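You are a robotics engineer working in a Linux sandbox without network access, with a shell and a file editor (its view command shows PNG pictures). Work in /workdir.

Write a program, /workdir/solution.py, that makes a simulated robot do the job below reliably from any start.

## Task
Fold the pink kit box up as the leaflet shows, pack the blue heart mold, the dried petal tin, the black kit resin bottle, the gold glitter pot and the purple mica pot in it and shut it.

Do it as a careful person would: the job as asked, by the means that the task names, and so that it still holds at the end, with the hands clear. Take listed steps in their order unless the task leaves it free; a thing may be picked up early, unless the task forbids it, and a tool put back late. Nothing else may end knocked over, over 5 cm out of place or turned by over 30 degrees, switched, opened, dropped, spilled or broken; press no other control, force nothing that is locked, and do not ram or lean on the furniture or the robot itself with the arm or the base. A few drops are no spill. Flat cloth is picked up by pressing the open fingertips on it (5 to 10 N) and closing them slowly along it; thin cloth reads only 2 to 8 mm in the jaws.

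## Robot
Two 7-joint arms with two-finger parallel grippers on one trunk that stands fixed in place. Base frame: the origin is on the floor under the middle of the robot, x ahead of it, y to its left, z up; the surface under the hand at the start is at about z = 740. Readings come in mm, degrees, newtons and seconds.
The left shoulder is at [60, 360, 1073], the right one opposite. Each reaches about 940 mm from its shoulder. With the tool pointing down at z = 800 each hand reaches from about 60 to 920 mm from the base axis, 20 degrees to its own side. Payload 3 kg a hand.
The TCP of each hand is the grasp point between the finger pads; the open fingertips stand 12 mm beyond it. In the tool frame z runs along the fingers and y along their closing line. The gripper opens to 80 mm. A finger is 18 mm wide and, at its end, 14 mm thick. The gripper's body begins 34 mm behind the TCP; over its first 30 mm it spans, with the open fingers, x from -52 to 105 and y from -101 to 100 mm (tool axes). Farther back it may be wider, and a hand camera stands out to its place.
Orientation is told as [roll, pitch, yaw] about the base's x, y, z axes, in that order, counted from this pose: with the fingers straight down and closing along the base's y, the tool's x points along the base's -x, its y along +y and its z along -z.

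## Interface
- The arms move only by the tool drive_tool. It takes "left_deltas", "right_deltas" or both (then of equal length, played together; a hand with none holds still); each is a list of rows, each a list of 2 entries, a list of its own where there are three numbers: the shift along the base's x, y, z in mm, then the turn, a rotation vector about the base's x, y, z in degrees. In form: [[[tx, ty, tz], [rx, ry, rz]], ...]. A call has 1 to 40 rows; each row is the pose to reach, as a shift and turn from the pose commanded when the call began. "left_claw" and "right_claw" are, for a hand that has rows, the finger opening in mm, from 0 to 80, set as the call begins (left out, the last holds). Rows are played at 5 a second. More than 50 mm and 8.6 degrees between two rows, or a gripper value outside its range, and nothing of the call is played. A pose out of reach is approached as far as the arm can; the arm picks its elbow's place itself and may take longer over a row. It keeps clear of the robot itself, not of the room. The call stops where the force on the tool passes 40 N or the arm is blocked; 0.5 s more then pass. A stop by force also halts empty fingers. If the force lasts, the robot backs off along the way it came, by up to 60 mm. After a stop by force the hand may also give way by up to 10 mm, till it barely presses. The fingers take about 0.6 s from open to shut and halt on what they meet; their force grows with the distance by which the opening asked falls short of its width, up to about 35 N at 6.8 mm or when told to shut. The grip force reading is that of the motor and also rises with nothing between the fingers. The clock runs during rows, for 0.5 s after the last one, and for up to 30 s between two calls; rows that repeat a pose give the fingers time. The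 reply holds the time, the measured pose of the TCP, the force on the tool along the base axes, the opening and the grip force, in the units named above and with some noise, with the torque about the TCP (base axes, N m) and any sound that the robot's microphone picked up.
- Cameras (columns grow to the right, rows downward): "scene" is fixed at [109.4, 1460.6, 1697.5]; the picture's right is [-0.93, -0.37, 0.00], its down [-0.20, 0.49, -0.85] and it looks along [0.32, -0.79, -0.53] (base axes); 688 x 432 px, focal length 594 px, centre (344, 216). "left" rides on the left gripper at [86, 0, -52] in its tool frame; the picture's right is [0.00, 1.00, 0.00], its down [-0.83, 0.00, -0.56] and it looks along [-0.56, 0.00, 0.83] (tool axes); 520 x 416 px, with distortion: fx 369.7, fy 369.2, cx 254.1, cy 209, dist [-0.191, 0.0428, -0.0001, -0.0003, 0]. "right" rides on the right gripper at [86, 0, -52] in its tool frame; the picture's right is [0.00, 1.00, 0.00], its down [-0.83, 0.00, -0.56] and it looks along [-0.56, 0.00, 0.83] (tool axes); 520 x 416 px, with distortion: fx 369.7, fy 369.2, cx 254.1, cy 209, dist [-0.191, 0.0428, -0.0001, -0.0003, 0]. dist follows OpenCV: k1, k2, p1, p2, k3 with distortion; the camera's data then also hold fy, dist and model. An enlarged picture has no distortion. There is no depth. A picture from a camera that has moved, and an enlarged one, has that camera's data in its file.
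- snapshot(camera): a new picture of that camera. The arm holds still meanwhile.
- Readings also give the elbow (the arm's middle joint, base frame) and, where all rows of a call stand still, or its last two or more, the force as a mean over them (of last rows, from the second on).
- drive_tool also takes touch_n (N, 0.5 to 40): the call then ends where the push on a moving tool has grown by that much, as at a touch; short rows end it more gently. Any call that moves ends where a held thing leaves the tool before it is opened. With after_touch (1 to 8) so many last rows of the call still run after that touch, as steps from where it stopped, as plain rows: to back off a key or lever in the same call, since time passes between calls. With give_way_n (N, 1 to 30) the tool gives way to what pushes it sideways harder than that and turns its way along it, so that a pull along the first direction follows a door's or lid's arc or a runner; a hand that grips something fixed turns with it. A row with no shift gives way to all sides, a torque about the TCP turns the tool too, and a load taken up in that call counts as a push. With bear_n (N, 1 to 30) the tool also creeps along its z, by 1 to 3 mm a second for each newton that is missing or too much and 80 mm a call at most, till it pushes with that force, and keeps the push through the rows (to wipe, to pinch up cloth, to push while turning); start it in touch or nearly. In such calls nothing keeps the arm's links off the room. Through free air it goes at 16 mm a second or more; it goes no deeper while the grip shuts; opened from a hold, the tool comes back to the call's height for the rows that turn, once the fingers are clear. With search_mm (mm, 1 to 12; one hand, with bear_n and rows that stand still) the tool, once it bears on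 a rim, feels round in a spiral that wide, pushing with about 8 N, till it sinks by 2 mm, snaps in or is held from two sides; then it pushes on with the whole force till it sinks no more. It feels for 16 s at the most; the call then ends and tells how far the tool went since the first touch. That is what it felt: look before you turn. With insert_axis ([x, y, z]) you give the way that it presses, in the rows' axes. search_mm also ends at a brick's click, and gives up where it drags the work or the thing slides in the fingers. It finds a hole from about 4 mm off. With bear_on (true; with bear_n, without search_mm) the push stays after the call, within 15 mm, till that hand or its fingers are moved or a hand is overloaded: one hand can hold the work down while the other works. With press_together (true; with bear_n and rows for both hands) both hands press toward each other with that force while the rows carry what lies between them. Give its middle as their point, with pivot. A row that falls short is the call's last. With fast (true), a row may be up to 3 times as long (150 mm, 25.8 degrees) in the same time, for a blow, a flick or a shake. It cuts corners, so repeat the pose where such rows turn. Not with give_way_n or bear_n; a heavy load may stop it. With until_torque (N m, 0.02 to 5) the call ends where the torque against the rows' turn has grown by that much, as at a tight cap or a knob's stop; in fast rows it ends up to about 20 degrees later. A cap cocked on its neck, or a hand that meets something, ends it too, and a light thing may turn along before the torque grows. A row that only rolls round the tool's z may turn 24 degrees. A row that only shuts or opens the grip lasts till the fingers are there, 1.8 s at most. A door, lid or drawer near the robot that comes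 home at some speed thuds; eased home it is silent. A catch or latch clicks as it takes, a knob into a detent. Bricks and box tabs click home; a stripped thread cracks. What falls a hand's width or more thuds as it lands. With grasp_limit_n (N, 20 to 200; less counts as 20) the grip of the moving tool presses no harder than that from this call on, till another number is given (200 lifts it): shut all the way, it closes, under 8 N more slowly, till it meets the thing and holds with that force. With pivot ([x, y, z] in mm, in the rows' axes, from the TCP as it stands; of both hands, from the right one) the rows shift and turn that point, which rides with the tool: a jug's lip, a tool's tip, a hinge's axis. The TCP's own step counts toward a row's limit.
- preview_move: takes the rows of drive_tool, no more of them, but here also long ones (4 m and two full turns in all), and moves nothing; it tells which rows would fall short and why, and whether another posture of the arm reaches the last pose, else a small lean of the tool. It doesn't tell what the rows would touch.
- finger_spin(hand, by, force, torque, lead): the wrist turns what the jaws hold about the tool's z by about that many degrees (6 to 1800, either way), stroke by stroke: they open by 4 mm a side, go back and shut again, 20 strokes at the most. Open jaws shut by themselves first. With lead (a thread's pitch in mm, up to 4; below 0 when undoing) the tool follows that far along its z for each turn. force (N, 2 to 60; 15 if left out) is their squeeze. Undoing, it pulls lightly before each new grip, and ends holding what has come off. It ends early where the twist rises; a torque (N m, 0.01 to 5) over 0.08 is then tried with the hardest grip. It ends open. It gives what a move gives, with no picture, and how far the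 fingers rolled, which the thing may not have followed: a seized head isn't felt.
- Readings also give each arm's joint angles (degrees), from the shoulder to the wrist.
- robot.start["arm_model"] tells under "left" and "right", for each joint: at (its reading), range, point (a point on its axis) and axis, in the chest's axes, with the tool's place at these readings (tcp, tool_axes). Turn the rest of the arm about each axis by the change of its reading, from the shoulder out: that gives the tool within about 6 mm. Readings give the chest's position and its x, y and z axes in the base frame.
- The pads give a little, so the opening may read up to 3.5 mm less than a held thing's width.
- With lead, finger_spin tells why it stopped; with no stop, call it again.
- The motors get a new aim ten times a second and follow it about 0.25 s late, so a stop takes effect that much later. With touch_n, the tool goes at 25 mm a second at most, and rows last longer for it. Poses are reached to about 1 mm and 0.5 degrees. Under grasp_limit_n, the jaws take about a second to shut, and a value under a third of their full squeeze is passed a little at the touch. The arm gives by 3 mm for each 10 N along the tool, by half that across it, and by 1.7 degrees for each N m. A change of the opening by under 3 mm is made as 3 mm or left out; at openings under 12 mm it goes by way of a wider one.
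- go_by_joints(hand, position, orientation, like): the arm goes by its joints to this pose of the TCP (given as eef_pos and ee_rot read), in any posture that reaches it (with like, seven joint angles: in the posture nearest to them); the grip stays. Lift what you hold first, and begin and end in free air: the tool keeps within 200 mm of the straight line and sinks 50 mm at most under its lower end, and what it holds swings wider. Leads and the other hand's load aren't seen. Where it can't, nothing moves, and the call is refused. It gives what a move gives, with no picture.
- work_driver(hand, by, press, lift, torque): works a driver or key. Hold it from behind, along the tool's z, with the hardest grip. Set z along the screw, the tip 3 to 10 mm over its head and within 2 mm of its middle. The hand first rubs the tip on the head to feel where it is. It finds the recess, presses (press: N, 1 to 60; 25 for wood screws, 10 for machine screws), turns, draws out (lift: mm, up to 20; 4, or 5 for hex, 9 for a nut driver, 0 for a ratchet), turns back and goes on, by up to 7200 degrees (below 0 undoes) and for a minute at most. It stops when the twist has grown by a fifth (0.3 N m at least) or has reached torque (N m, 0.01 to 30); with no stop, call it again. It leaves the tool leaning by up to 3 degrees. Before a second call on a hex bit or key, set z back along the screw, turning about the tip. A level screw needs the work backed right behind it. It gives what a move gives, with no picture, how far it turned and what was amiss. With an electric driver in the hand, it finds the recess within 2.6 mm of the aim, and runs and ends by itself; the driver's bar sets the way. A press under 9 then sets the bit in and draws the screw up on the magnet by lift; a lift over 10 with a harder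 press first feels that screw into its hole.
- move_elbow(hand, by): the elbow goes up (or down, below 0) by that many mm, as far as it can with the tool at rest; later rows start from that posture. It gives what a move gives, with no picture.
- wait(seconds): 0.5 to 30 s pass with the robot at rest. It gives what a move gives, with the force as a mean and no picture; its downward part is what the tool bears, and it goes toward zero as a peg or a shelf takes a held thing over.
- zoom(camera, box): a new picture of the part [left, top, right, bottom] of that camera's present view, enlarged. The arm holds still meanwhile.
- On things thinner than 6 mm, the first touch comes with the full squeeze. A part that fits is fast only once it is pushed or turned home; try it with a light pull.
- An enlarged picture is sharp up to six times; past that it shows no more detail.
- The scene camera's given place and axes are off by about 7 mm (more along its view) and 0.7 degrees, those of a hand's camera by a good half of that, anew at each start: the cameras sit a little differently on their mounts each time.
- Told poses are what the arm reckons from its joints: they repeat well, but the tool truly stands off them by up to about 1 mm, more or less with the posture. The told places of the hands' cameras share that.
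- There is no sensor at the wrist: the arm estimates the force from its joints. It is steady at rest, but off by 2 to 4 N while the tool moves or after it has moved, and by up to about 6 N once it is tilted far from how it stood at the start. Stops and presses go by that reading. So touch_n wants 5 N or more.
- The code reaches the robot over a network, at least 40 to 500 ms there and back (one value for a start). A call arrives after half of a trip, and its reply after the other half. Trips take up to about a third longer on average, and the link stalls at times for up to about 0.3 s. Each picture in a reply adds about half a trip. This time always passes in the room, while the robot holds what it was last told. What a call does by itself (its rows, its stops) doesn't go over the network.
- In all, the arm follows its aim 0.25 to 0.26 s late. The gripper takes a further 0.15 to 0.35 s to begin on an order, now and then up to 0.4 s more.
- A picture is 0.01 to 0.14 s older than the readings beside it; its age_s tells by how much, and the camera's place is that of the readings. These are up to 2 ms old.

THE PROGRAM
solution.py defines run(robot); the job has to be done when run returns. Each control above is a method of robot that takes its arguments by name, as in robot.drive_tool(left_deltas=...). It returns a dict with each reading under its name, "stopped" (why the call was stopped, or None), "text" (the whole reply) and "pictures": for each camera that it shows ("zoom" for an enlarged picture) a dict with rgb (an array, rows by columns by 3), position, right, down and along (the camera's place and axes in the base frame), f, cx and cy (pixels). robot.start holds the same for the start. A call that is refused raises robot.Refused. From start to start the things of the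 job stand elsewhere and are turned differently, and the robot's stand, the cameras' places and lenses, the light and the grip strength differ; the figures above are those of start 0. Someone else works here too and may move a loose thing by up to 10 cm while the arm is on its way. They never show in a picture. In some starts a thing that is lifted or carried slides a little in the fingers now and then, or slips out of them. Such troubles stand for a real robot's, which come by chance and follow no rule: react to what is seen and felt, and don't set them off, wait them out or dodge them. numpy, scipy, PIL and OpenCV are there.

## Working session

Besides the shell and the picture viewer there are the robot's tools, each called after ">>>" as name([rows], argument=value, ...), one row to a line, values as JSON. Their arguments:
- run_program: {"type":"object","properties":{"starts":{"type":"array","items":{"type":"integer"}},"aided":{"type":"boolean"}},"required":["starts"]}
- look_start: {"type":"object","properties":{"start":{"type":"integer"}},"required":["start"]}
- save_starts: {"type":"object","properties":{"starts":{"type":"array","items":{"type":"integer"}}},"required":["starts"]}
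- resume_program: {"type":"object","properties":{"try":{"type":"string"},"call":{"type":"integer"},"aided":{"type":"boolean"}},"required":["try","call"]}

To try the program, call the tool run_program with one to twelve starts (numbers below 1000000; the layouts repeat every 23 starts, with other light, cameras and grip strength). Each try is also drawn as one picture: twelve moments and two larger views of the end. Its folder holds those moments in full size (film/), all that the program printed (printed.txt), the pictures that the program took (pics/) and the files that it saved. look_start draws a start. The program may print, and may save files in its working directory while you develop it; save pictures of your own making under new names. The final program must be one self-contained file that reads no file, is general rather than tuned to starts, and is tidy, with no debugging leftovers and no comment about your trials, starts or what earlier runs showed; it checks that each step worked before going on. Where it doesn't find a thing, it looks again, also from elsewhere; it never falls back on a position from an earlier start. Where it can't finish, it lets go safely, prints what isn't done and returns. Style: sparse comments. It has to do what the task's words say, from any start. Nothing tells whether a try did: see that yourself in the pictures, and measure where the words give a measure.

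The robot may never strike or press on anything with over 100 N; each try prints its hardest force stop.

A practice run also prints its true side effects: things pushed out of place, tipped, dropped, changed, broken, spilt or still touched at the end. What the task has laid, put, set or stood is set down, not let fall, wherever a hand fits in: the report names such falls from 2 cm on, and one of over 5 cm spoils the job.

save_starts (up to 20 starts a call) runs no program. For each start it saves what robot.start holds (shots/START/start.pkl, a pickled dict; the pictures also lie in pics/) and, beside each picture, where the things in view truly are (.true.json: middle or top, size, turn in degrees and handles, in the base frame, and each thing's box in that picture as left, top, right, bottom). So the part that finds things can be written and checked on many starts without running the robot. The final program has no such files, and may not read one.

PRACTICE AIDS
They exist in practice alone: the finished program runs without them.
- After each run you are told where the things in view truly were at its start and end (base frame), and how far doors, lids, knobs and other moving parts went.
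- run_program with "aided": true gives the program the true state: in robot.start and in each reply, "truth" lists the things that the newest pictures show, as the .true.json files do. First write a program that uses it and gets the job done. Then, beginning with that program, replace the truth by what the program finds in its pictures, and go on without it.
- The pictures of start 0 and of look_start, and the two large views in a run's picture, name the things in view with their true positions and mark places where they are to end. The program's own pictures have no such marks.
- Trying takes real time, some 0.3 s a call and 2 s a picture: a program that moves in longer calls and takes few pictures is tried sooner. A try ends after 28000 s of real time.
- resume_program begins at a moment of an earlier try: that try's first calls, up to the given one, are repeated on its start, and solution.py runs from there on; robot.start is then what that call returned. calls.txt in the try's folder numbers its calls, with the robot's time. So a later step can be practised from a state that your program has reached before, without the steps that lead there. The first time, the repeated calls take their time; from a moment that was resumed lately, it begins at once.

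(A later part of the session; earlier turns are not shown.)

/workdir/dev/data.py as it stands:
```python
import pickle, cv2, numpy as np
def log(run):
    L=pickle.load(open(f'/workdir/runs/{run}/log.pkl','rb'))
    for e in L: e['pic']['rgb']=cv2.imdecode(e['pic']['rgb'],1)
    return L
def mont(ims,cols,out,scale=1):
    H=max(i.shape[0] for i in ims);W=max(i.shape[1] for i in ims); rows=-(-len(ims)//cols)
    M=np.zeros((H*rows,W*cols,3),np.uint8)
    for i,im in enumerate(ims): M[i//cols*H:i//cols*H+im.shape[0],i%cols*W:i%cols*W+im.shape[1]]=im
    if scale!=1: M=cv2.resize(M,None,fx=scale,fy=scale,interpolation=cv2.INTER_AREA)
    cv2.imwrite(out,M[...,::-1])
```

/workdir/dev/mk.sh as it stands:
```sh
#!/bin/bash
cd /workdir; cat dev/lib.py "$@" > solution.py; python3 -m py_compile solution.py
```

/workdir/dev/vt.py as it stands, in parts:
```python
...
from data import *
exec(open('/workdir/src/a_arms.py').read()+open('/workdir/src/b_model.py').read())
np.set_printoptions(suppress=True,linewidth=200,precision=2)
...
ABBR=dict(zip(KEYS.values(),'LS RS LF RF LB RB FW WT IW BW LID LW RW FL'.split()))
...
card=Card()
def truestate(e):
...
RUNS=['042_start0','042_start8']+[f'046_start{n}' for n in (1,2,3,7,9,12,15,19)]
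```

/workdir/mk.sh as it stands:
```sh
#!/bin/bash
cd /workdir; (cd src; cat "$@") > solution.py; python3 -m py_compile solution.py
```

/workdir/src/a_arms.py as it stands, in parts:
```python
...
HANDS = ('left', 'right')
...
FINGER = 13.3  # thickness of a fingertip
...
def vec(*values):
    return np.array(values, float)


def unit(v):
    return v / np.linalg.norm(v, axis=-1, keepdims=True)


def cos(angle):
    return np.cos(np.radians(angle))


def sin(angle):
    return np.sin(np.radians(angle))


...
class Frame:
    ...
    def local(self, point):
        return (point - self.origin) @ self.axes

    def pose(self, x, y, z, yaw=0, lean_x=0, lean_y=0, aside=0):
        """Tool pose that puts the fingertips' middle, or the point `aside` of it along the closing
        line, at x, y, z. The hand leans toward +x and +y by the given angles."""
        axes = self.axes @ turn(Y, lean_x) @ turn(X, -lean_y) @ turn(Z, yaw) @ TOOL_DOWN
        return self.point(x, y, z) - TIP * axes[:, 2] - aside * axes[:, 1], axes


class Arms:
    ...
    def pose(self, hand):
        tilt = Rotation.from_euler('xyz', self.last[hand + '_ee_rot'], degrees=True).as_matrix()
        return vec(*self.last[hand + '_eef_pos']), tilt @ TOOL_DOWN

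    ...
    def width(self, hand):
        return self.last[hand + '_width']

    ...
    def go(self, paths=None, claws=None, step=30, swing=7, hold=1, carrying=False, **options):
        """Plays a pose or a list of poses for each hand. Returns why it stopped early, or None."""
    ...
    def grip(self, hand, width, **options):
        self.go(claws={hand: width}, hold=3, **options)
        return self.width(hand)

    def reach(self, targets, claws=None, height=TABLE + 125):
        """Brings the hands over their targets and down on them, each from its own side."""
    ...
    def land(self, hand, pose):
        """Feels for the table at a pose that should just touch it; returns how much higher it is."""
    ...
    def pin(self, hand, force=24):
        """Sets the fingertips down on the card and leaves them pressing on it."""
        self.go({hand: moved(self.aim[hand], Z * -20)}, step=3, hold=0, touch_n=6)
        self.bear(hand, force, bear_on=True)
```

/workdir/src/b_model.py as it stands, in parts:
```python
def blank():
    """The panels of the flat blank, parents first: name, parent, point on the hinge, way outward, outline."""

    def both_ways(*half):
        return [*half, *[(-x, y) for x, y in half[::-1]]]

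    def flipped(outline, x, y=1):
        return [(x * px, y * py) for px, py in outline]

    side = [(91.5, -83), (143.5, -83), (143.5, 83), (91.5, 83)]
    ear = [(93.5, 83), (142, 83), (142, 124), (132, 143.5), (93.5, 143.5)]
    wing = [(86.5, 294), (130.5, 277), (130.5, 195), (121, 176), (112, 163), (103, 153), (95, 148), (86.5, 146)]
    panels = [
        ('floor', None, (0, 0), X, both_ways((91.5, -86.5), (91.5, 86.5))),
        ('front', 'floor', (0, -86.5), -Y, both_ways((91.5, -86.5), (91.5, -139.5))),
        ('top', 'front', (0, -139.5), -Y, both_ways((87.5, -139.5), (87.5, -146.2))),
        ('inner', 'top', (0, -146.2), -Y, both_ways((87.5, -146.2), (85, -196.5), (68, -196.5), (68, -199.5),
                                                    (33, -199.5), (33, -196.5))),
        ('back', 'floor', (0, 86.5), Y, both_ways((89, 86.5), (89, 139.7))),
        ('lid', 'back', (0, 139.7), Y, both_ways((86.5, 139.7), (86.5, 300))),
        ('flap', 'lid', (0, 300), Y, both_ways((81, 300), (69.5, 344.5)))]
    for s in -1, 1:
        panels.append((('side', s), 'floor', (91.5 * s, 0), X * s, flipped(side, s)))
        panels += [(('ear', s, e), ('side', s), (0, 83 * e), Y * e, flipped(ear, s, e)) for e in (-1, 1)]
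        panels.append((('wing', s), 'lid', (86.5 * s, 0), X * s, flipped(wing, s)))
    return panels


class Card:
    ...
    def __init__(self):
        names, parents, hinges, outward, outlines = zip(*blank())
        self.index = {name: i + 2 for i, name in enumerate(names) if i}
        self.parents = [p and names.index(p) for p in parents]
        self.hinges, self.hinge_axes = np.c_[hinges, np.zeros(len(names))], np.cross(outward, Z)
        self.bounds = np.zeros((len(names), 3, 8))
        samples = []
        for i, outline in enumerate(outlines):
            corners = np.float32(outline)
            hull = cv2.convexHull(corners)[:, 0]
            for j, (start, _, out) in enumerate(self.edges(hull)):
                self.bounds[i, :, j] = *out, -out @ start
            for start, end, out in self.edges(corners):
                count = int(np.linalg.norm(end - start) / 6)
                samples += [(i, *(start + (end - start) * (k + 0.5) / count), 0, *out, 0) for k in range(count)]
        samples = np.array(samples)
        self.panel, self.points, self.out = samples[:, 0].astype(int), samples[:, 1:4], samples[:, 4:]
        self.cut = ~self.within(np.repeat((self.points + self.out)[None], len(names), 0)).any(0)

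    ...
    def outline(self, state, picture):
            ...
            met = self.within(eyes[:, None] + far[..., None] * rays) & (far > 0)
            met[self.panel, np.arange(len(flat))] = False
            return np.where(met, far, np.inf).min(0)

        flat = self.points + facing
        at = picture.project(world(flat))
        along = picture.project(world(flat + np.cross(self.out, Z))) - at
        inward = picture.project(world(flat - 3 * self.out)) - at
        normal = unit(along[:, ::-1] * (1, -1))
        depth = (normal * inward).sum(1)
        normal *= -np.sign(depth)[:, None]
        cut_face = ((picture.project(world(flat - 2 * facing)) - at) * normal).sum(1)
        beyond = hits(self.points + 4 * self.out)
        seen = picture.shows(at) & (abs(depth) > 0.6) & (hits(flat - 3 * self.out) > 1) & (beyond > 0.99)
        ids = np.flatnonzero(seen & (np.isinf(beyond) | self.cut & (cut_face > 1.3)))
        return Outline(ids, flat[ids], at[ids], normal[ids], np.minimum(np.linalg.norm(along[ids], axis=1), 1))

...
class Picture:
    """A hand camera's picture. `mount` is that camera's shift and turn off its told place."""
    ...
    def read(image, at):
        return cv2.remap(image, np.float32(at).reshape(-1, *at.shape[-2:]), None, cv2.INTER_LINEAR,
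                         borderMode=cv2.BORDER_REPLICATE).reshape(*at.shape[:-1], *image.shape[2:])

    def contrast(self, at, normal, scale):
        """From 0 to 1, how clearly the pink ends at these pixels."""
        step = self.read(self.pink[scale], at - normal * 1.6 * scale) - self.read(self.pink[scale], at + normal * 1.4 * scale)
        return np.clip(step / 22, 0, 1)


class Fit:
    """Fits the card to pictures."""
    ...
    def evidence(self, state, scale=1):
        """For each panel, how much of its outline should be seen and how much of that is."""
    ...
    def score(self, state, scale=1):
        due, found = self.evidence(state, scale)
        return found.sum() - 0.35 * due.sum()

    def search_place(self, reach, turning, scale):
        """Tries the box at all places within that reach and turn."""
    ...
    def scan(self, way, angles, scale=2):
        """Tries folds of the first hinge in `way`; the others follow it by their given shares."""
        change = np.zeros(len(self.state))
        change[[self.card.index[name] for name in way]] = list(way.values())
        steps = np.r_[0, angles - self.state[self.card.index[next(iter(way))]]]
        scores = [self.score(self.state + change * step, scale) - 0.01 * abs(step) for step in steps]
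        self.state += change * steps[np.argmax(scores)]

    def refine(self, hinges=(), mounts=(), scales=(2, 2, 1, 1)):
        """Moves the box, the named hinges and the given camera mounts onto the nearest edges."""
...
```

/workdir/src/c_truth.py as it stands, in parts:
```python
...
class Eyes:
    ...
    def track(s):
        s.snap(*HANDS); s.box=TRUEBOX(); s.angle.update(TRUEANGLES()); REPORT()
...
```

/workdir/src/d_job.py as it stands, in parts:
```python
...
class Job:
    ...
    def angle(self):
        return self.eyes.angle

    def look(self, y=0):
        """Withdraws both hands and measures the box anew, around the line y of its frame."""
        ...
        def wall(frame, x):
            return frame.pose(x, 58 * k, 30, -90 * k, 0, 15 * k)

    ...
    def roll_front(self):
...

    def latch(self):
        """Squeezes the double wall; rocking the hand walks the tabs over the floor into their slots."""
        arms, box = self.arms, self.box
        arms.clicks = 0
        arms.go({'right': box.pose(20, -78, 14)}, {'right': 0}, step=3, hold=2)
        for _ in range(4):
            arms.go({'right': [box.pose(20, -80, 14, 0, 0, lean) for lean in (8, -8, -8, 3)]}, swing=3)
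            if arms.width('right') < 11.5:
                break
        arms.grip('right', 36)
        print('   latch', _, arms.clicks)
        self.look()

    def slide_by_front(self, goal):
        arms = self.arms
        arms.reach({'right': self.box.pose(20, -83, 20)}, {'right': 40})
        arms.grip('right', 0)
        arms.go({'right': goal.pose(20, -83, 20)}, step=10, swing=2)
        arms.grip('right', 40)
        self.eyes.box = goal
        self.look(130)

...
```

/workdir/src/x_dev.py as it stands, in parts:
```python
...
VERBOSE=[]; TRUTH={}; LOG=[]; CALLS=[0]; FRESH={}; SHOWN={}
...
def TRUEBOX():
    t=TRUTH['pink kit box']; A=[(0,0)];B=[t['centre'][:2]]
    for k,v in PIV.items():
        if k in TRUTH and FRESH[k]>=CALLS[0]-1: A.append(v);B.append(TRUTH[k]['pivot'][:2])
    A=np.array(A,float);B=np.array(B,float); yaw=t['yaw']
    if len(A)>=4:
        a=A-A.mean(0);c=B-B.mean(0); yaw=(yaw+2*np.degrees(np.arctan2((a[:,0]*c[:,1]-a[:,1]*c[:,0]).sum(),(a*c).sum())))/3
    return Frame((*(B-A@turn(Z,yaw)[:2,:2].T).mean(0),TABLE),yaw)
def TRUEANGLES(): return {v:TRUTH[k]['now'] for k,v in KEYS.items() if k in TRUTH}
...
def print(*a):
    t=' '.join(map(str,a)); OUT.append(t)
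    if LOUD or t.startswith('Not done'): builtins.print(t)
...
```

View /workdir/pics/a.png

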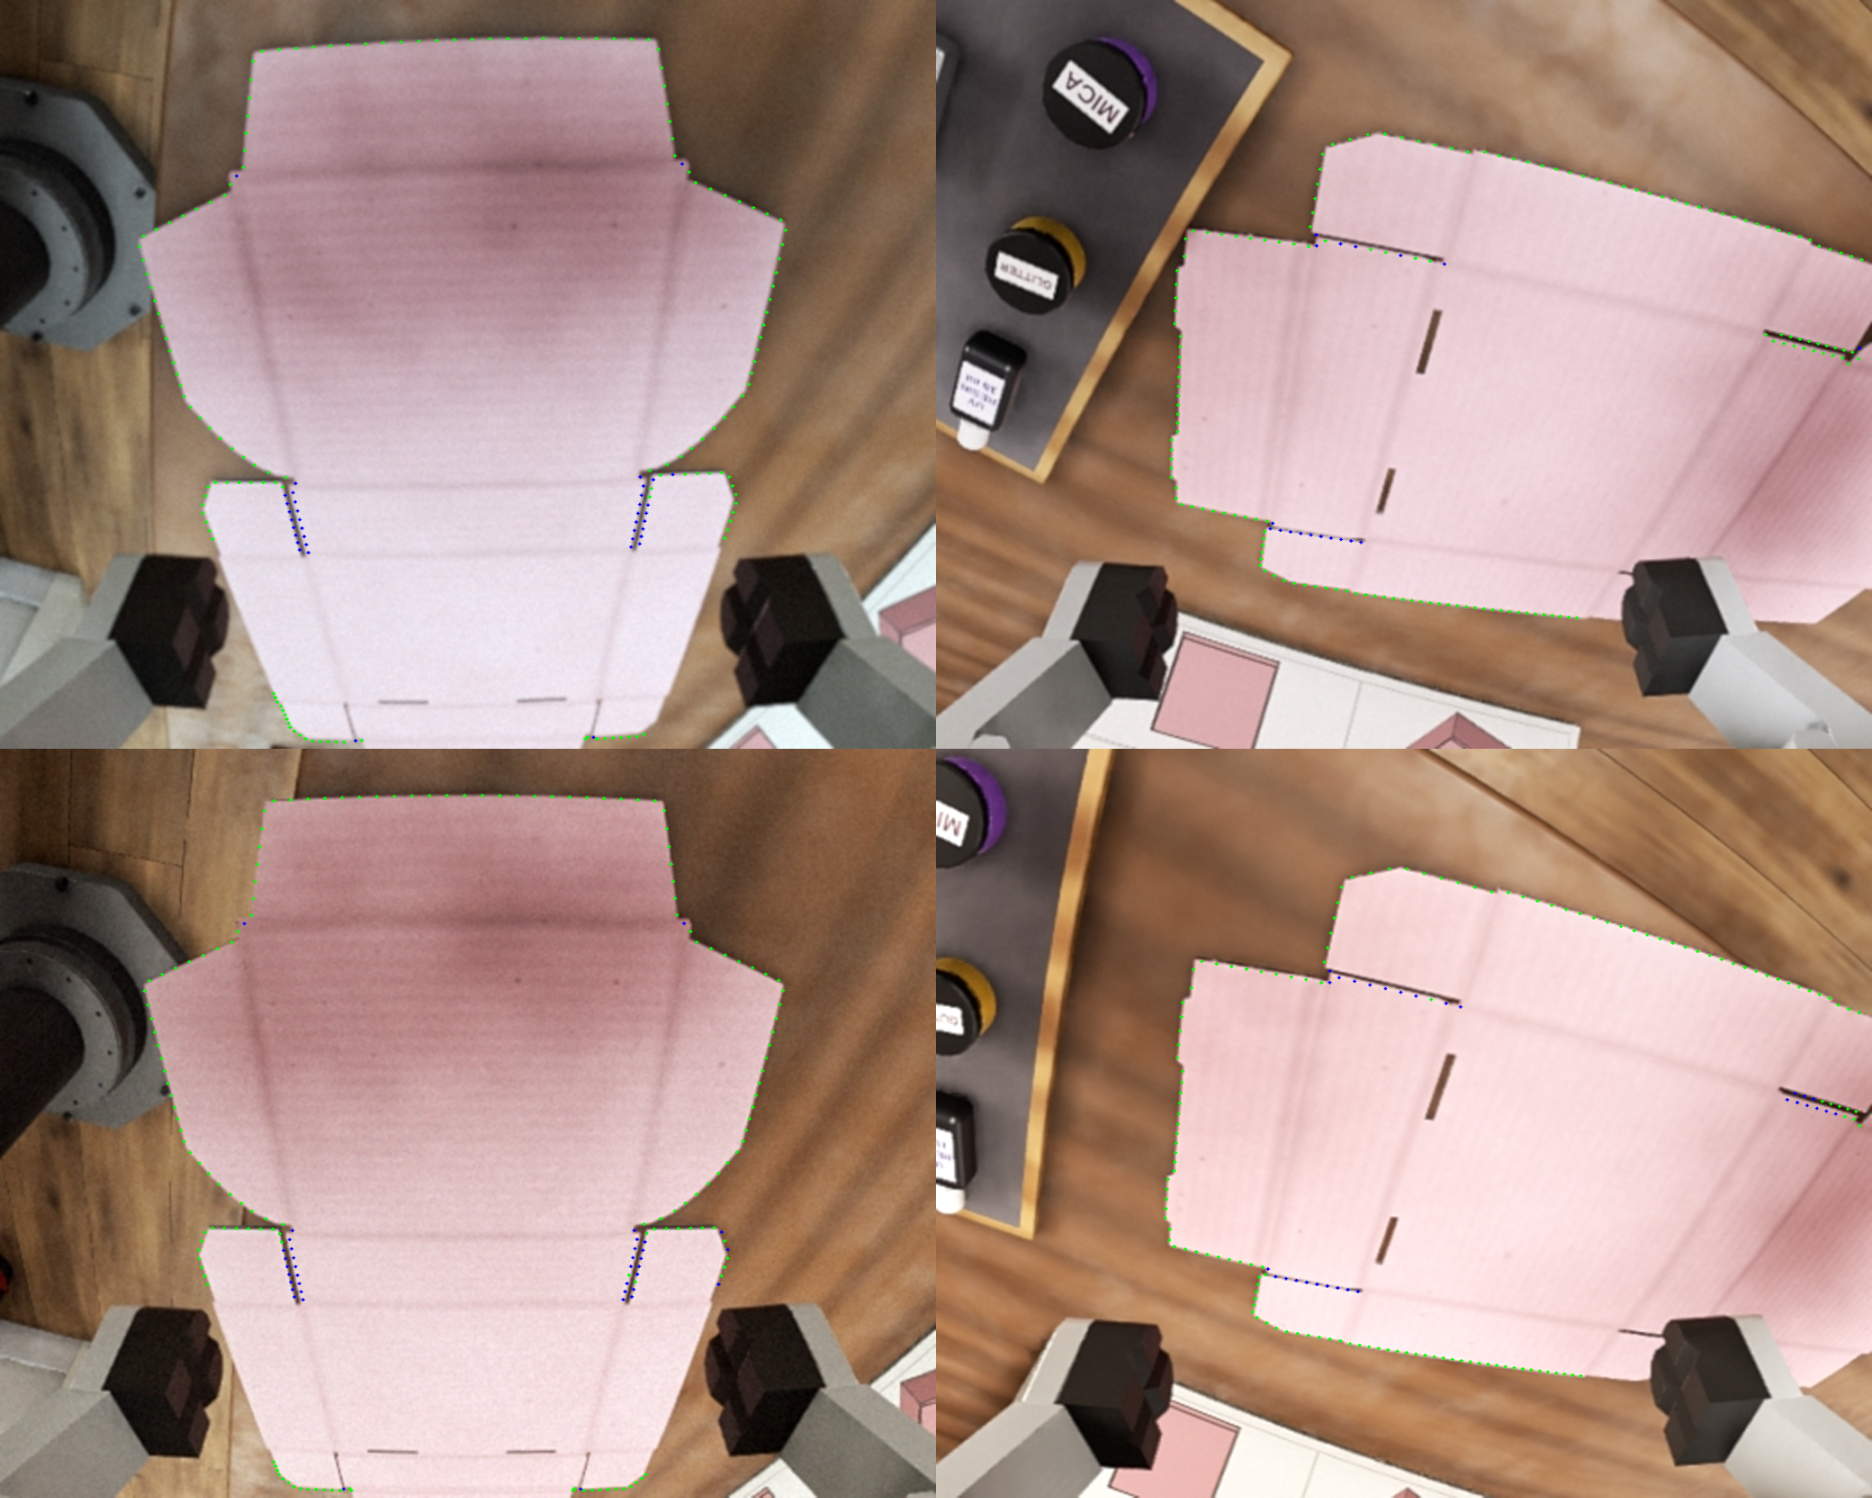

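```bash
cd /workdir; python3 - <<'E'
s=open('src/b_model.py').read()
s=s.replace("ear = [(93.5, 83), (142, 83), (142, 124), (132, 143.5), (93.5, 143.5)]","ear = [(94, 83), (141.5, 83), (141.5, 123), (131.5, 143), (94, 143)]")
s=s.replace("wing = [(86.5, 294), (130.5, 277), (130.5, 195), (121, 176), (112, 163), (103, 153), (95, 148), (86.5, 146)]","wing = [(87, 294), (130.8, 277), (130.8, 194), (121.7, 175.5), (112.7, 162.4), (103.6, 152.3), (95, 147.5), (87, 145.7)]")
s=s.replace("both_ways((87.5, -139.5), (87.5, -146.2))","both_ways((88, -139.5), (88, -146.2))")
s=s.replace("""both_ways((87.5, -146.2), (85, -196.5), (68, -196.5), (68, -199.5),
                                                    (33, -199.5), (33, -196.5))""","""both_ways((88, -146.2), (85.5, -197), (68, -197), (68, -200), (33, -200),
                                                    (33, -197))""")
s=s.replace("both_ways((89, 86.5), (89, 139.7))","both_ways((90, 86.5), (90, 139.7))").replace("both_ways((86.5, 139.7), (86.5, 300))","both_ways((87, 139.7), (87, 300.5))")
s=s.replace("('flap', 'lid', (0, 300), Y, both_ways((81, 300), (69.5, 344.5)))","('flap', 'lid', (0, 300.5), Y, both_ways((81.5, 300.5), (70, 344.8)))").replace("(86.5 * s, 0), X * s, flipped(wing, s)","(87 * s, 0), X * s, flipped(wing, s)")
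s=s.replace("normal = unit(along[:, ::-1] * (1, -1))","normal = unit(along[:, ::-1] * (1, -1) + 1e-9)")
s=s.replace("np.clip(step / 22, 0, 1)","np.clip(step / 16 - 0.15, 0, 1)")
s=s.replace("return found.sum() - 0.35 * due.sum()","return (found ** 2 / (due + 2) - 0.1 * due).sum()")
s=s.replace("""        self.index = {name: i + 2 for i, name in enumerate(names) if i}
""","""        self.index = {name: i + 2 for i, name in enumerate(names) if i}
""")
open('src/b_model.py','w').write(s)
E
cat > t1.py <<'E'
exec(open('dev/vt.py').read())
RANGE={'side':(0,130),'ear':(-70,140),'wing':(0,140),'front':(0,100),'top':(0,130),'inner':(0,130),'back':(0,95),'lid':(0,100),'flap':(0,110)}
def rng(n):
    a,b=RANGE[n if isinstance(n,str) else n[0]]; return np.arange(a,b,2.5)
EXP={'crease_inner_wall':{'top':66,'inner':6},'latch':{'front':89,'top':85,'inner':95},'raise_back':{'back':20,'lid':12}}
def measure(P,state,exp):
    for k,v in exp.items(): state[card.index[k]]=v
    f=Fit(card,P,state); f.search_place(20,5,4); f.refine(scales=(4,2))
    for rounds in range(2):
      for n,i in card.index.items():
        d,g=f.evidence(f.state,2)
        if d[i-2]>4 and g[i-2]<0.55*d[i-2]:
            f.scan({n:1},rng(n))
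            if n=='back': f.scan({'back':1,'lid':-1},rng(n))
      f.refine([n for n,i in card.index.items() if f.state[i]])
    return f
for run in sys.argv[1:] or RUNS:
    L=log(run); m={h:np.zeros(6) for h in HANDS}
    P=[Picture(e['pic'],m[e['hand']]) for e in L[:10]]; T=truestate(L[9])
    f=Fit(card,P,T*(np.arange(17)<3)); f.refine(mounts=list(m.values()),scales=(4,2,2,1,1)); st=f.state
    print(run)
    for i in range(10,len(L)-1):
        if L[i]['hand']!='left': continue
        T=truestate(L[i+1]); w=L[i]['where']; step=w.split('<')[-1].split(':')[0]
        if 'slide' in step: st[:3]=T[:3]+(3,3,1)
        P=[Picture(e['pic'],m[e['hand']]) for e in L[i:i+2]]
        exp=dict(EXP.get(step,{}))
        if T[card.index['back']]+T[card.index['lid']]>100: exp={'back':88,'lid':92}
        t=time.time(); f=measure(P,st,exp); st=f.state; d,g=f.evidence(st,2)
        e=st-T
        print(f'  {i} {step[:9]:9} {e[0]:.1f} {e[1]:.1f} {e[2]:.2f} q{g.sum()/d.sum():.2f} {time.time()-t:.1f}s',*[f'{ABBR[n]}={st[k]:.0f}({T[k]:.0f})' for n,k in card.index.items() if abs(e[k])>4],*[f'{ABBR[n]}?{g[k-2]/d[k-2]:.1f}' for n,k in card.index.items() if d[k-2]>4 and g[k-2]<0.55*d[k-2]])
E
python3 t1.py 042_start0 046_start2 046_start7 046_start15
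```

```text
042_start0
  10 raise_sid 1.8 -0.2 0.19 q0.85 2.1s RB?0.5
  12 slide_by_ 1.4 -0.4 0.03 q0.90 0.2s
  14 raise_sid 1.6 -0.1 0.26 q0.84 1.0s RS=0(87) RF=28(-36) RB=27(-36)
  16 fold_ear  1.9 -0.4 0.09 q0.81 1.0s RS=0(86) RF=28(-36) RB?0.1
  18 fold_ear  1.6 -0.0 -0.05 q0.84 1.5s RS=0(86) RF=27(-36) RB=79(83) RB?0.1
  20 fold_ear  1.4 -0.5 0.05 q0.95 0.8s
  22 fold_ear  1.3 -0.5 0.31 q0.94 0.8s
  24 crease_in 1.2 1.5 0.32 q0.93 0.2s WT=63(69)
  26 roll_fron 2.2 -0.5 0.52 q0.85 1.9s FW=68(90) WT=77(70) IW=68(105) LF=85(90) RF=-8(90) IW?0.0 LF?0.4 RF?0.0
  28 slide_by_ 2.2 0.5 0.21 q0.82 1.5s FW=68(90) WT=77(82) IW=68(98) LF=85(90) RF=-56(90) WT?0.0 RF?0.3
  30 crease_on 2.0 0.4 0.21 q0.94 0.8s IW=72(97) LF=85(90) RF=83(90) RW=0(95)
  32 crease_on 2.2 1.0 0.21 q0.90 0.5s WT=89(82) IW=76(97) LF=85(90) RF=83(90) RW=0(95)
  34 crease_on 2.0 -0.8 0.04 q0.89 0.4s WT=92(82) IW=79(97) LF=85(90) RF=84(90) RW=0(95)
  36 raise_bac 2.3 0.0 -0.05 q0.91 2.0s WT=90(82) IW=79(97) FL=55(49) RW=90(95) LID?0.5
  48 look      2.2 -0.2 -0.07 q0.89 0.4s WT=89(82) IW=79(97) FL=55(49)
  50 shut      2.2 -1.2 0.10 q0.87 1.5s WT=87(83) IW=79(96) FL=68(87) LB=85(90) LW=85(94) LB?0.4
046_start2
  10 raise_sid 0.9 -0.3 0.10 q0.87 2.4s RF?0.4
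  12 slide_by_ 1.0 0.5 0.12 q0.83 1.7s RB?0.5
  14 raise_sid 1.2 0.4 0.06 q0.87 1.0s RS=0(88) RF=28(-38) RB=31(-38)
  16 fold_ear  0.8 0.2 -0.11 q0.83 1.3s RS=13(84) RF=31(-38) RB=100(83) RB?0.1
  18 fold_ear  0.9 0.4 -0.12 q0.83 1.6s RS=13(84) RF=31(-38) RB=100(83) RB?0.1
  20 fold_ear  0.7 0.4 0.23 q0.81 1.7s RS=11(86) RF=75(83) RB=96(83) RF?0.1 RB?0.1
  22 fold_ear  0.4 0.5 -0.06 q0.79 2.1s RS=12(86) RF=79(83) RB=96(82) RF?0.1 RB?0.1
  24 crease_in 0.9 -0.8 -0.02 q0.80 1.7s WT=73(65) IW=4(10) RS=11(86) RF=71(83) RF?0.1 RB?0.1
  26 latch     1.5 -0.0 0.12 q0.90 0.8s WT=90(82) LF=85(90) RF?0.5
  28 slide_by_ 0.8 0.8 0.20 q0.96 0.2s WT=90(83) LF=85(90)
  30 crease_on 1.6 0.7 0.23 q0.94 0.2s WT=91(83) LF=85(90) RW=0(96)
  32 crease_on 1.5 0.9 -0.05 q0.90 0.5s WT=92(83) LF=85(90) RW=0(96)
  34 crease_on 1.2 -0.2 -0.11 q0.90 0.4s WT=92(83) LF=85(90) RW=0(96)
  36 raise_bac 1.3 0.1 0.47 q0.91 1.2s WT=95(85) BW=18(-0) FL=57(48) RW=0(96)
  38 raise_bac -1.4 -10.7 -0.07 q0.74 3.8s FW=59(90) WT=25(85) IW=0(94) BW=0(6) LID=11(4) FL=57(45) LF=105(90) LB=2(82) RF=96(90) RW=137(96) FW?0.1 WT?0.0 IW?0.5 RF?0.3
  40 raise_bac 1.7 -0.3 0.34 q0.93 1.9s FW=98(90) WT=30(86) IW=130(93) BW=22(6) FL=57(48) LF=84(90)
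046_start7
  10 raise_sid 0.3 0.5 0.27 q0.89 1.7s
  12 slide_by_ 0.5 1.3 0.30 q0.80 1.3s BW?0.5 RB?0.5
  14 raise_sid 1.2 1.2 0.25 q0.82 1.2s RS=0(87) RF=27(-36) RB=27(-36) FW?0.5
  16 fold_ear  0.4 0.9 0.13 q0.82 1.1s RS=12(83) RF=30(-36) RB=99(82) RB?0.1
  18 fold_ear  0.0 1.0 -0.06 q0.86 1.5s RS=13(83) RF=31(-36) RB=99(82) RB?0.2
  20 fold_ear  0.5 1.4 0.31 q0.79 1.6s RS=13(83) RF=76(82) RB=99(82) RF?0.1 RB?0.2
  22 fold_ear  -0.1 0.8 0.12 q0.84 2.0s RS=14(83) RF=75(82) RF?0.1 RB?0.1
  24 crease_in -0.1 -0.0 0.03 q0.76 2.1s FW=13(1) IW=15(3) RS=14(83) RF=-6(82) RF?0.4 RB?0.1
  26 latch     0.7 0.8 0.35 q0.92 1.2s FW=99(90) WT=87(81) RF=85(90)
  28 slide_by_ 0.6 1.6 0.33 q0.91 0.5s RF=85(90)
  30 crease_on 0.5 1.6 -0.08 q0.93 0.3s RF=85(90) RW=-1(95)
  32 crease_on 0.5 1.3 -0.01 q0.92 0.2s RF=85(90) RW=-0(95)
  34 crease_on 0.9 1.6 0.10 q0.91 0.3s LW=0(10) RF=85(90) RW=-1(95)
  36 look      1.3 0.5 0.00 q0.87 1.3s LF=84(90) LW=0(9) RF=85(90) RW=-1(95) RF?0.5
046_start15
  10 raise_sid 0.3 -0.1 0.05 q0.91 1.5s
  12 slide_by_ 0.5 0.4 0.19 q0.89 0.2s
  14 raise_sid 0.9 0.3 0.20 q0.88 1.1s RS=0(89) RF=30(-39) RB=30(-38)
  16 fold_ear  1.1 0.0 0.28 q0.86 1.2s RS=13(85) RF=32(-38) RB=98(84) RB?0.2
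  18 fold_ear  0.6 0.1 0.38 q0.90 1.6s RS=14(85) RF=32(-38) RB=80(84) RB?0.0
  20 fold_ear  1.0 0.2 0.28 q0.85 1.7s RS=14(85) RF=74(83) RF?0.1 RB?0.1
  22 fold_ear  0.2 -0.4 0.12 q0.79 1.9s RS=15(85) RF=90(83) RB=100(84) RF?0.1 RB?0.2
  24 crease_in 0.4 -0.7 -0.06 q0.79 1.6s WT=74(65) IW=3(10) RS=15(85) RF=96(83) RF?0.1 RB?0.1
  26 latch     1.3 0.3 0.29 q0.95 0.5s WT=87(70) IW=95(108) RF=96(90)
  28 slide_by_ 1.1 0.8 0.10 q0.97 0.3s WT=85(70) IW=95(106) RF=96(90)
  30 crease_on 1.6 1.1 0.12 q0.94 0.2s WT=82(72) IW=92(102) RF=96(90) RW=0(97)
  32 crease_on 1.9 1.1 0.24 q0.94 0.2s WT=81(74) IW=91(97) LW=0(4) RF=96(90) RW=0(97)
  34 crease_on 1.0 0.8 -0.01 q0.82 1.0s FW=88(51) WT=69(59) IW=93(59) RF=96(87) RW=0(97) WT?0.0
  36 crease_on 0.8 -0.8 0.01 q0.82 0.9s FW=90(51) WT=94(59) IW=95(59) RF=96(87) RW=0(97) WT?0.0
  38 raise_bac 0.6 -0.9 0.03 q0.93 1.9s WT=77(53) IW=40(64) FL=57(37) RF?0.5
  60 look      0.6 -0.4 0.15 q0.93 0.4s WT=63(53) IW=55(64) FL=57(37) RB=79(84) LID?0.4
  62 look      0.7 -0.3 -0.13 q0.91 3.0s WT=69(64) FL=64(82) LF=105(76) RF=70(83) LF?0.5
```

```bash
cd /workdir
python3 - <<'E'
s=open('src/d_job.py').read()
a=s.index("    def latch(self):"); b=s.index("    def slide_by_front")
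s=s[:a]+'''    def latch(self):
        """Squeezes the double wall. Rocking walks the tabs over the floor, pushing down sets them in their slots."""
        arms, box = self.arms, self.box
        arms.clicks = 0
        for _ in range(6):
            arms.go({'right': box.pose(20, -79, 15)}, {'right': 0}, step=3, hold=2)
            for _ in range(3):
                if arms.width('right') < 10.5:
                    break
                arms.go({'right': [box.pose(20, -80, 15, 0, 0, lean) for lean in (8, -8, -8, 3)]}, swing=3)
            arms.go({'right': box.pose(20, -82, 10, 0, 0, 3)}, step=1.5, hold=2)
            arms.grip('right', 15)
            if arms.clicks >= 2:
                break
        arms.grip('right', 36)
        self.look()

'''+s[b:]
open('src/d_job.py','w').write(s)
E
cat > src/y_exp.py <<'E'
LOUD=True
def work(s):
    s.eyes.box=TRUEBOX(); s.angle.update(TRUEANGLES()); s.eyes.track()
    old=s.latch
    def latch():
        VERBOSE.extend('FW WT IW right'.split()); old()
    s.latch=latch
    s.roll_front()
Job.work=work
E
bash mk.sh a_arms.py c_truth.py d_job.py x_dev.py y_exp.py; grep -n "roll_front\|latch" runs/046_start15/out.txt; sed -n 100,108p runs/046_start15/calls.txt | cut -c1-150
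```

```text
10:   latch 0 0
11:#129 latch LS=90 RS=90 LF=90 RF=90 FW=90 WT=70 IW=108 box 595,224,-6.0
100 250.5 s drive_tool
101 252.8 s drive_tool
102 254.5 s drive_tool
103 257.2 s drive_tool
104 257.8 s snapshot
105 258.3 s snapshot
106 262.4 s drive_tool
107 264.4 s drive_tool
108 266.5 s drive_tool
```

>>> resume_program(try="046_start15", call=105, aided=true)

```text
start 15: the program ran to its end; ended at 317 s after 26 calls; force stops 0; side effects: none; picture: runs/048_start15/film.png
truly, at the start (base frame, mm): pink kit box middle [708.0, 176.0, 741.0], turned 5.0 degrees; blue heart mold middle [757.0, -206.0, 757.0], turned -105.0 degrees; pink kit box inside top [708.0, 178.0, 743.0], turned 5.0 degrees; dried petal tin middle [628.0, -184.0, 757.0], turned -97.0 degrees; black kit resin bottle middle [766.0, -121.0, 758.0], turned -96.0 degrees; gold glitter pot middle [677.0, -106.0, 759.0], turned -90.0 degrees; purple mica pot middle [592.0, -98.0, 759.0], turned -108.0 degrees; pink kit box left side middle [590.0, 165.0, 741.0], turned to 0.0 degrees (shut 90.0, open 0.0); pink kit box left front ear middle [601.0, 53.0, 741.0], turned to -0.0 degrees (shut 90.0, open 0.0); pink kit box left back ear middle [580.0, 277.0, 741.0], turned to 0.0 degrees (shut 90.0, open 0.0); pink kit box front wall middle [718.0, 63.0, 741.0], turned to -0.0 degrees (shut 90.0, open 0.0); pink kit box back wall middle [697.0, 289.0, 741.0], turned to -0.0 degrees (shut 90.0, open 0.0); kit goods board middle [675.0, -148.0, 744.0], turned -100.0 degrees; pink kit box wall top middle [721.0, 33.0, 741.0], turned to -0.0 degrees (shut 90.0, open 0.0); pink kit box inner wall middle [724.0, 4.0, 741.0], turned to -0.0 degrees (shut 90.0, open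 0.0); pink kit box left lid wing middle [579.0, 389.0, 741.0], turned to 0.0 degrees (shut 90.0, open 0.0)
truly, at the end (base frame, mm): pink kit box middle [595.0, 224.0, 741.0], turned -6.0 degrees; pink kit box inside top [595.0, 225.0, 743.0], turned -6.0 degrees; dried petal tin middle [628.0, -184.0, 757.0], turned -97.0 degrees; black kit resin bottle middle [766.0, -121.0, 758.0], turned -96.0 degrees; gold glitter pot middle [677.0, -106.0, 759.0], turned -90.0 degrees; purple mica pot middle [592.0, -98.0, 759.0], turned -108.0 degrees; pink kit box wall top middle [586.0, 141.0, 795.0], turned to 80.9 degrees (shut 90.0, open 0.0); pink kit box left back ear middle [541.0, 317.0, 769.0], turned to 81.8 degrees (shut 90.0, open 0.0); pink kit box front wall middle [585.0, 137.0, 768.0], turned to 89.5 degrees (shut 90.0, open 0.0); pink kit box inner wall middle [586.0, 144.0, 769.0], turned to 98.2 degrees (shut 90.0, open 0.0); pink kit box left side middle [503.0, 234.0, 768.0], turned to 88.7 degrees (shut 90.0, open 0.0); pink kit box left lid wing middle [512.0, 459.0, 742.0], turned to 0.0 degrees (shut 90.0, open 0.0); pink kit box back wall middle [607.0, 336.0, 741.0], turned to -0.0 degrees (shut 90.0, open 0.0); pink kit box right back ear middle [667.0, 303.0, 769.0], turned to 83.4 degrees (shut 90.0, open 0.0); pink kit box lid middle [618.0, 444.0, 741.0], turned to 0.0 degrees (shut 90.0, open 0.0); pink kit box right side middle [686.0, 214.0, 768.0], turned to 88.7 degrees (shut 90.0, open 0.0)
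truly, parts that move: pink kit box left side turns from 90 (shut) to 0 (open) degrees: 0 at the start, 0 to 159.9 on the way, 88.7 at the end; pink kit box left front ear turns from 90 (shut) to 0 (open) degrees: -0 at the start, -74.4 to 157 on the way, 89.6 at the end; pink kit box left back ear turns from 90 (shut) to 0 (open) degrees: 0 at the start, -74.3 to 156 on the way, 81.8 at the end; pink kit box front wall turns from 90 (shut) to 0 (open) degrees: -0 at the start, -0 to 90.4 on the way, 89.5 at the end; pink kit box back wall turns from 90 (shut) to 0 (open) degrees: -0 at the start, -0.3 to 0.9 on the way, -0 at the end; pink kit box wall top turns from 90 (shut) to 0 (open) degrees: -0 at the start, -0 to 125.7 on the way, 80.9 at the end; pink kit box inner wall turns from 90 (shut) to 0 (open) degrees: -0 at the start, -0 to 107.8 on the way, 98.2 at the end; pink kit box left lid wing turns from 90 (shut) to 0 (open) degrees: 0 at the start, 0 to 0 on the way, 0 at the end
#2  LS=85 LF=83 RF=83 LB=82 RB=84 WT=65 IW=10 box 592,220,-6.2
 #18 latch:606 FW=89 WT=91 IW=72 rF[0, -1, 4] w21.4 g26 [594.0, 220.0] -6.0 
 #19 latch:606 FW=90 WT=72 IW=108 rF[1, -2, 2] w9.5 g23 [595.0, 224.0] -6.0 
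 #20 latch:606 FW=90 WT=73 IW=107 rF[0, 0, 10] w9.2 g23 [595.0, 224.0] -6.0 
 #21 latch:394 FW=90 WT=81 IW=98 rF[0, 0, 1] w15.3 g0 [595.0, 224.0] -6.0 
   #21 !! grip:170<latch:394 heard: click, click
 #22 latch:397 FW=90 WT=81 IW=98 rF[0, -1, 1] w36.0 g0 [595.0, 224.0] -6.0 
 #23 look:248 FW=90 WT=81 IW=98 rF[1, 1, 0] w36.0 g0 [595.0, 224.0] -6.0 
 #24 latch:398 FW=90 WT=81 IW=98 rF[2, 1, -2] w79.9 g0 [595.0, 224.0] -6.0 
#26 latch LS=89 RS=89 LF=90 RF=90 FW=90 WT=81 IW=98 box 595,224,-6.0
```

```bash
cd /workdir; cat > src/y_exp.py <<'E'
LOUD=True
def work(s):
    s.eyes.box=TRUEBOX(); s.angle.update(TRUEANGLES())
    arms,box=s.arms,s.box; side=-1; L=44
    edge=lambda r, z: box.pose(side * (86.5 + FINGER + r), 266, z, -90, 0, 20)
    arms.reach({'left': edge(L + 8, 14),'right': box.pose(0, 208, 14, 90, 0, -24)}, dict.fromkeys(HANDS, 0))
    fl=3+arms.land('left', edge(L + 7, 3)); print('floor',fl,arms.pose('left')[0])
    arms.pin('right',27)
    VERBOSE.extend('LW LID left right'.split()); R=L-9
    for pts in ([(L,0)],[(L-5,0)]*2,[(R,0)]*2,[(R*cos(a),R*sin(a)) for a in (3,10)],[(R*cos(a),R*sin(a)) for a in (20,30,40)]):
        arms.go({'left':[edge(r,z+fl) for r,z in pts]},step=4,hold=0)
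        print('     ',box.local(arms.pose('left')[0])-box.local(edge(0,fl)[0]),box.local(arms.pose('right')[0]),box.local(vec(*TRUTH['left lid wing']['pivot'])))
Job.work=work
E
bash mk.sh a_arms.py c_truth.py d_job.py x_dev.py y_exp.py; cat runs/047_start7/out.txt
```

```text
floor 2.808890084531254 [485.9 367.7 754.2]
 #6  LID=0 LW=0 lF[-1, 0, 0] w0.0 g20 rF[-7, -5, 24] w0.0 g21 [605.0, 86.0] -8.0 
      [-44.4   0.    0.3] [  2.4 175.9  17. ] [-82.7 224.3   1. ]
 #7  LID=0 LW=0 lF[-6, 1, 0] w0.0 g19 rF[-4, -4, 23] w0.0 g21 [606.0, 87.0] -8.0 
      [-39.2   0.4  -0.1] [  3.  176.2  17.1] [-81.9 225.4   1. ]
 #8  LID=0 LW=7 lF[-5, 3, -3] w0.0 g20 rF[-3, -2, 23] w0.0 g21 [606.0, 87.0] -8.0 
      [-38.4   0.5   5.5] [  3.1 176.2  17.1] [-81.9 225.4   1. ]
 #9  LID=0 LW=0 lF[0, 0, -1] w0.0 g19 rF[-2, -1, 23] w0.0 g21 [606.0, 87.0] -8.0 
      [-29.3  -0.5  24.3] [  3.6 176.6  16.9] [-80.9 225.6   1. ]
#13 look LS=89 RS=89 LF=90 RF=90 LB=81 RB=81 FW=90 WT=82 IW=97 RW=95 box 605,86,-8.0
```

>>> resume_program(try="046_start7", call=157, aided=true)

```text
start 7: the program ran to its end; ended at 344 s after 10 calls; force stops 1, the hardest at 40 N; side effects: none; picture: runs/049_start7/film.png
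truly, at the start (base frame, mm): pink kit box middle [624.0, 202.0, 741.0], turned 15.0 degrees; blue heart mold middle [760.0, -177.0, 757.0], turned -88.0 degrees; pink kit box inside top [624.0, 204.0, 743.0], turned 15.0 degrees; dried petal tin middle [631.0, -192.0, 757.0], turned -80.0 degrees; black kit resin bottle middle [745.0, -93.0, 758.0], turned -79.0 degrees; gold glitter pot middle [656.0, -104.0, 759.0], turned -73.0 degrees; purple mica pot middle [572.0, -119.0, 759.0], turned -91.0 degrees; pink kit box left side middle [510.0, 172.0, 741.0], turned to 0.0 degrees (shut 90.0, open 0.0); pink kit box back wall middle [595.0, 312.0, 741.0], turned to -0.0 degrees (shut 90.0, open 0.0); pink kit box front wall middle [653.0, 93.0, 741.0], turned to -0.0 degrees (shut 90.0, open 0.0); pink kit box left back ear middle [481.0, 281.0, 741.0], turned to 0.0 degrees (shut 90.0, open 0.0); pink kit box left front ear middle [539.0, 63.0, 741.0], turned to -0.0 degrees (shut 90.0, open 0.0); pink kit box wall top middle [661.0, 64.0, 741.0], turned to -0.0 degrees (shut 90.0, open 0.0); pink kit box right side middle [738.0, 233.0, 741.0], turned to -0.0 degrees (shut 90.0, open 0.0); kit goods board middle [665.0, -145.0, 744.0], turned -83.0 degrees; pink kit box inner wall middle [669.0, 36.0, 741.0], turned to -0.0 degrees (shut 90.0, open 0.0)
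truly, at the end (base frame, mm): pink kit box middle [606.0, 82.0, 741.0], turned -9.0 degrees; pink kit box inside top [606.0, 84.0, 743.0], turned -9.0 degrees; dried petal tin middle [631.0, -192.0, 757.0], turned -80.0 degrees; black kit resin bottle middle [745.0, -93.0, 758.0], turned -79.0 degrees; gold glitter pot middle [656.0, -104.0, 759.0], turned -73.0 degrees; pink kit box lid middle [641.0, 301.0, 741.0], turned to -0.0 degrees (shut 90.0, open 0.0); pink kit box left lid wing middle [536.0, 321.0, 742.0], turned to 0.0 degrees (shut 90.0, open 0.0); pink kit box back wall middle [624.0, 194.0, 741.0], turned to 0.0 degrees (shut 90.0, open 0.0); pink kit box right lid wing middle [726.0, 291.0, 762.0], turned to 95.4 degrees (shut 90.0, open 0.0); pink kit box left back ear middle [558.0, 179.0, 769.0], turned to 81.3 degrees (shut 90.0, open 0.0); pink kit box lid flap middle [658.0, 403.0, 742.0], turned to 0.1 degrees (shut 90.0, open 0.0); pink kit box right back ear middle [682.0, 159.0, 769.0], turned to 81.3 degrees (shut 90.0, open 0.0); pink kit box left side middle [515.0, 97.0, 768.0], turned to 88.8 degrees (shut 90.0, open 0.0); pink kit box right side middle [697.0, 68.0, 768.0], turned to 88.8 degrees (shut 90.0, open 0.0); pink kit box inner wall middle [593.0, 4.0, 769.0], turned to 97.0 degrees (shut 90.0, open 0.0); pink kit box wall top middle [592.0, 0.0, 795.0], turned to 82.1 degrees (shut 90.0, open 0.0)
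truly, parts that move: pink kit box left side turns from 90 (shut) to 0 (open) degrees: 0 at the start, 0 to 88.8 on the way, 88.8 at the end; pink kit box back wall turns from 90 (shut) to 0 (open) degrees: -0 at the start, -0 to -0 on the way, 0 at the end; pink kit box front wall turns from 90 (shut) to 0 (open) degrees: -0 at the start, -0 to 89.5 on the way, 89.5 at the end; pink kit box left back ear turns from 90 (shut) to 0 (open) degrees: 0 at the start, 0 to 81.3 on the way, 81.3 at the end; pink kit box left front ear turns from 90 (shut) to 0 (open) degrees: -0 at the start, -0 to 89.6 on the way, 89.6 at the end; pink kit box wall top turns from 90 (shut) to 0 (open) degrees: -0 at the start, -0 to 82.1 on the way, 82.1 at the end; pink kit box right side turns from 90 (shut) to 0 (open) degrees: -0 at the start, -0 to 88.8 on the way, 88.8 at the end; pink kit box inner wall turns from 90 (shut) to 0 (open) degrees: -0 at the start, -0 to 97 on the way, 97 at the end
   #1 !! reach:179 right hand out of reach, approached as far as the arm can: row 13 (row 13: the arm is stretched; short by 13.0 mm and 0.0 degrees)
   #3 !! land:191 stopped in row 6 (left hand): the force on the tool passed its limit at 40 N (the readings are from after the stop); the commanded pose is now the measured one
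floor 3.8236885505691136 [487.3 371.7 754.9]
   #4 !! pin:201 right hand out of reach, approached as far as the arm can: row 6 (row 6: the arm is stretched; short by 4.0 mm and 0.0 degrees)
   #5 !! bear:197<pin:202 right hand out of reach, approached as far as the arm can: row 1 (row 1: the arm is stretched; short by 0.0 mm and 0.0 degrees)
 #6  LID=0 LW=0 lF[0, 0, 0] w0.0 g0 rF[1, 0, 0] w0.0 g21 [604.0, 84.0] -8.0 
      [-43.8  -0.7  -0.5] [ -3.1 198.7  18.3] [-83.9 222.2   1. ]
 #7  LID=-0 LW=0 lF[-1, 0, -1] w0.0 g0 rF[1, 0, 0] w0.0 g21 [605.0, 83.0] -9.0 
      [-39.1  -0.   -0.5] [ -3.2 198.7  18.2] [-81.  222.5   1. ]
 #8  LID=-0 LW=0 lF[-1, 0, -1] w0.0 g0 rF[1, 0, 0] w0.0 g21 [606.0, 82.0] -9.0 
      [-34.9   0.3  -0.5] [ -3.1 198.7  18.3] [-77. 223.   1.]
 #9  LID=-0 LW=0 lF[0, 0, -2] w0.0 g0 rF[1, 1, 0] w0.0 g21 [606.0, 82.0] -9.0 
      [-34.8  -0.5   5.5] [ -3.2 198.7  18.3] [-77. 223.   1.]
 #10  LID=-0 LW=0 lF[-1, 0, -2] w0.0 g0 rF[1, 1, 0] w0.0 g21 [606.0, 82.0] -9.0 
      [-26.7  -0.3  22.1] [ -3.1 198.7  18.2] [-77. 223.   1.]
```

```bash
cd /workdir; cat > src/y_exp.py <<'E'
LOUD=True
def work(s):
    s.eyes.box=TRUEBOX(); s.angle.update(TRUEANGLES())
    arms,box=s.arms,s.box; side=-1; L=44
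    edge=lambda r, z: box.pose(side * (86.5 + FINGER + r), 256, z, -90, 0, 18)
    arms.reach({'left': edge(L + 8, 14),'right': box.pose(0, 178, 14, 90, 0, -20)}, dict.fromkeys(HANDS, 0))
    fl=3+arms.land('left', edge(L + 7, 3)); print('floor',fl,arms.pose('left')[0])
    arms.pin('right',26)
    VERBOSE.extend('LW LID left right'.split()); R=L-9
    for pts in ([(L-5,0)]*2,[(R,0)]*2,[((R-a/10)*cos(a),(R-a/10)*sin(a)) for a in (3,10)],[((R-a/10)*cos(a),(R-a/10)*sin(a)) for a in (20,30,40)]):
        arms.go({'left':[edge(r,z+fl) for r,z in pts]},step=4,hold=0)
        print('     ',box.local(arms.pose('left')[0])-box.local(edge(0,fl)[0]),box.local(arms.pose('right')[0]),box.local(vec(*TRUTH['left lid wing']['pivot'])))
Job.work=work
E
bash mk.sh a_arms.py c_truth.py d_job.py x_dev.py y_exp.py
```

```text
(no output)
```

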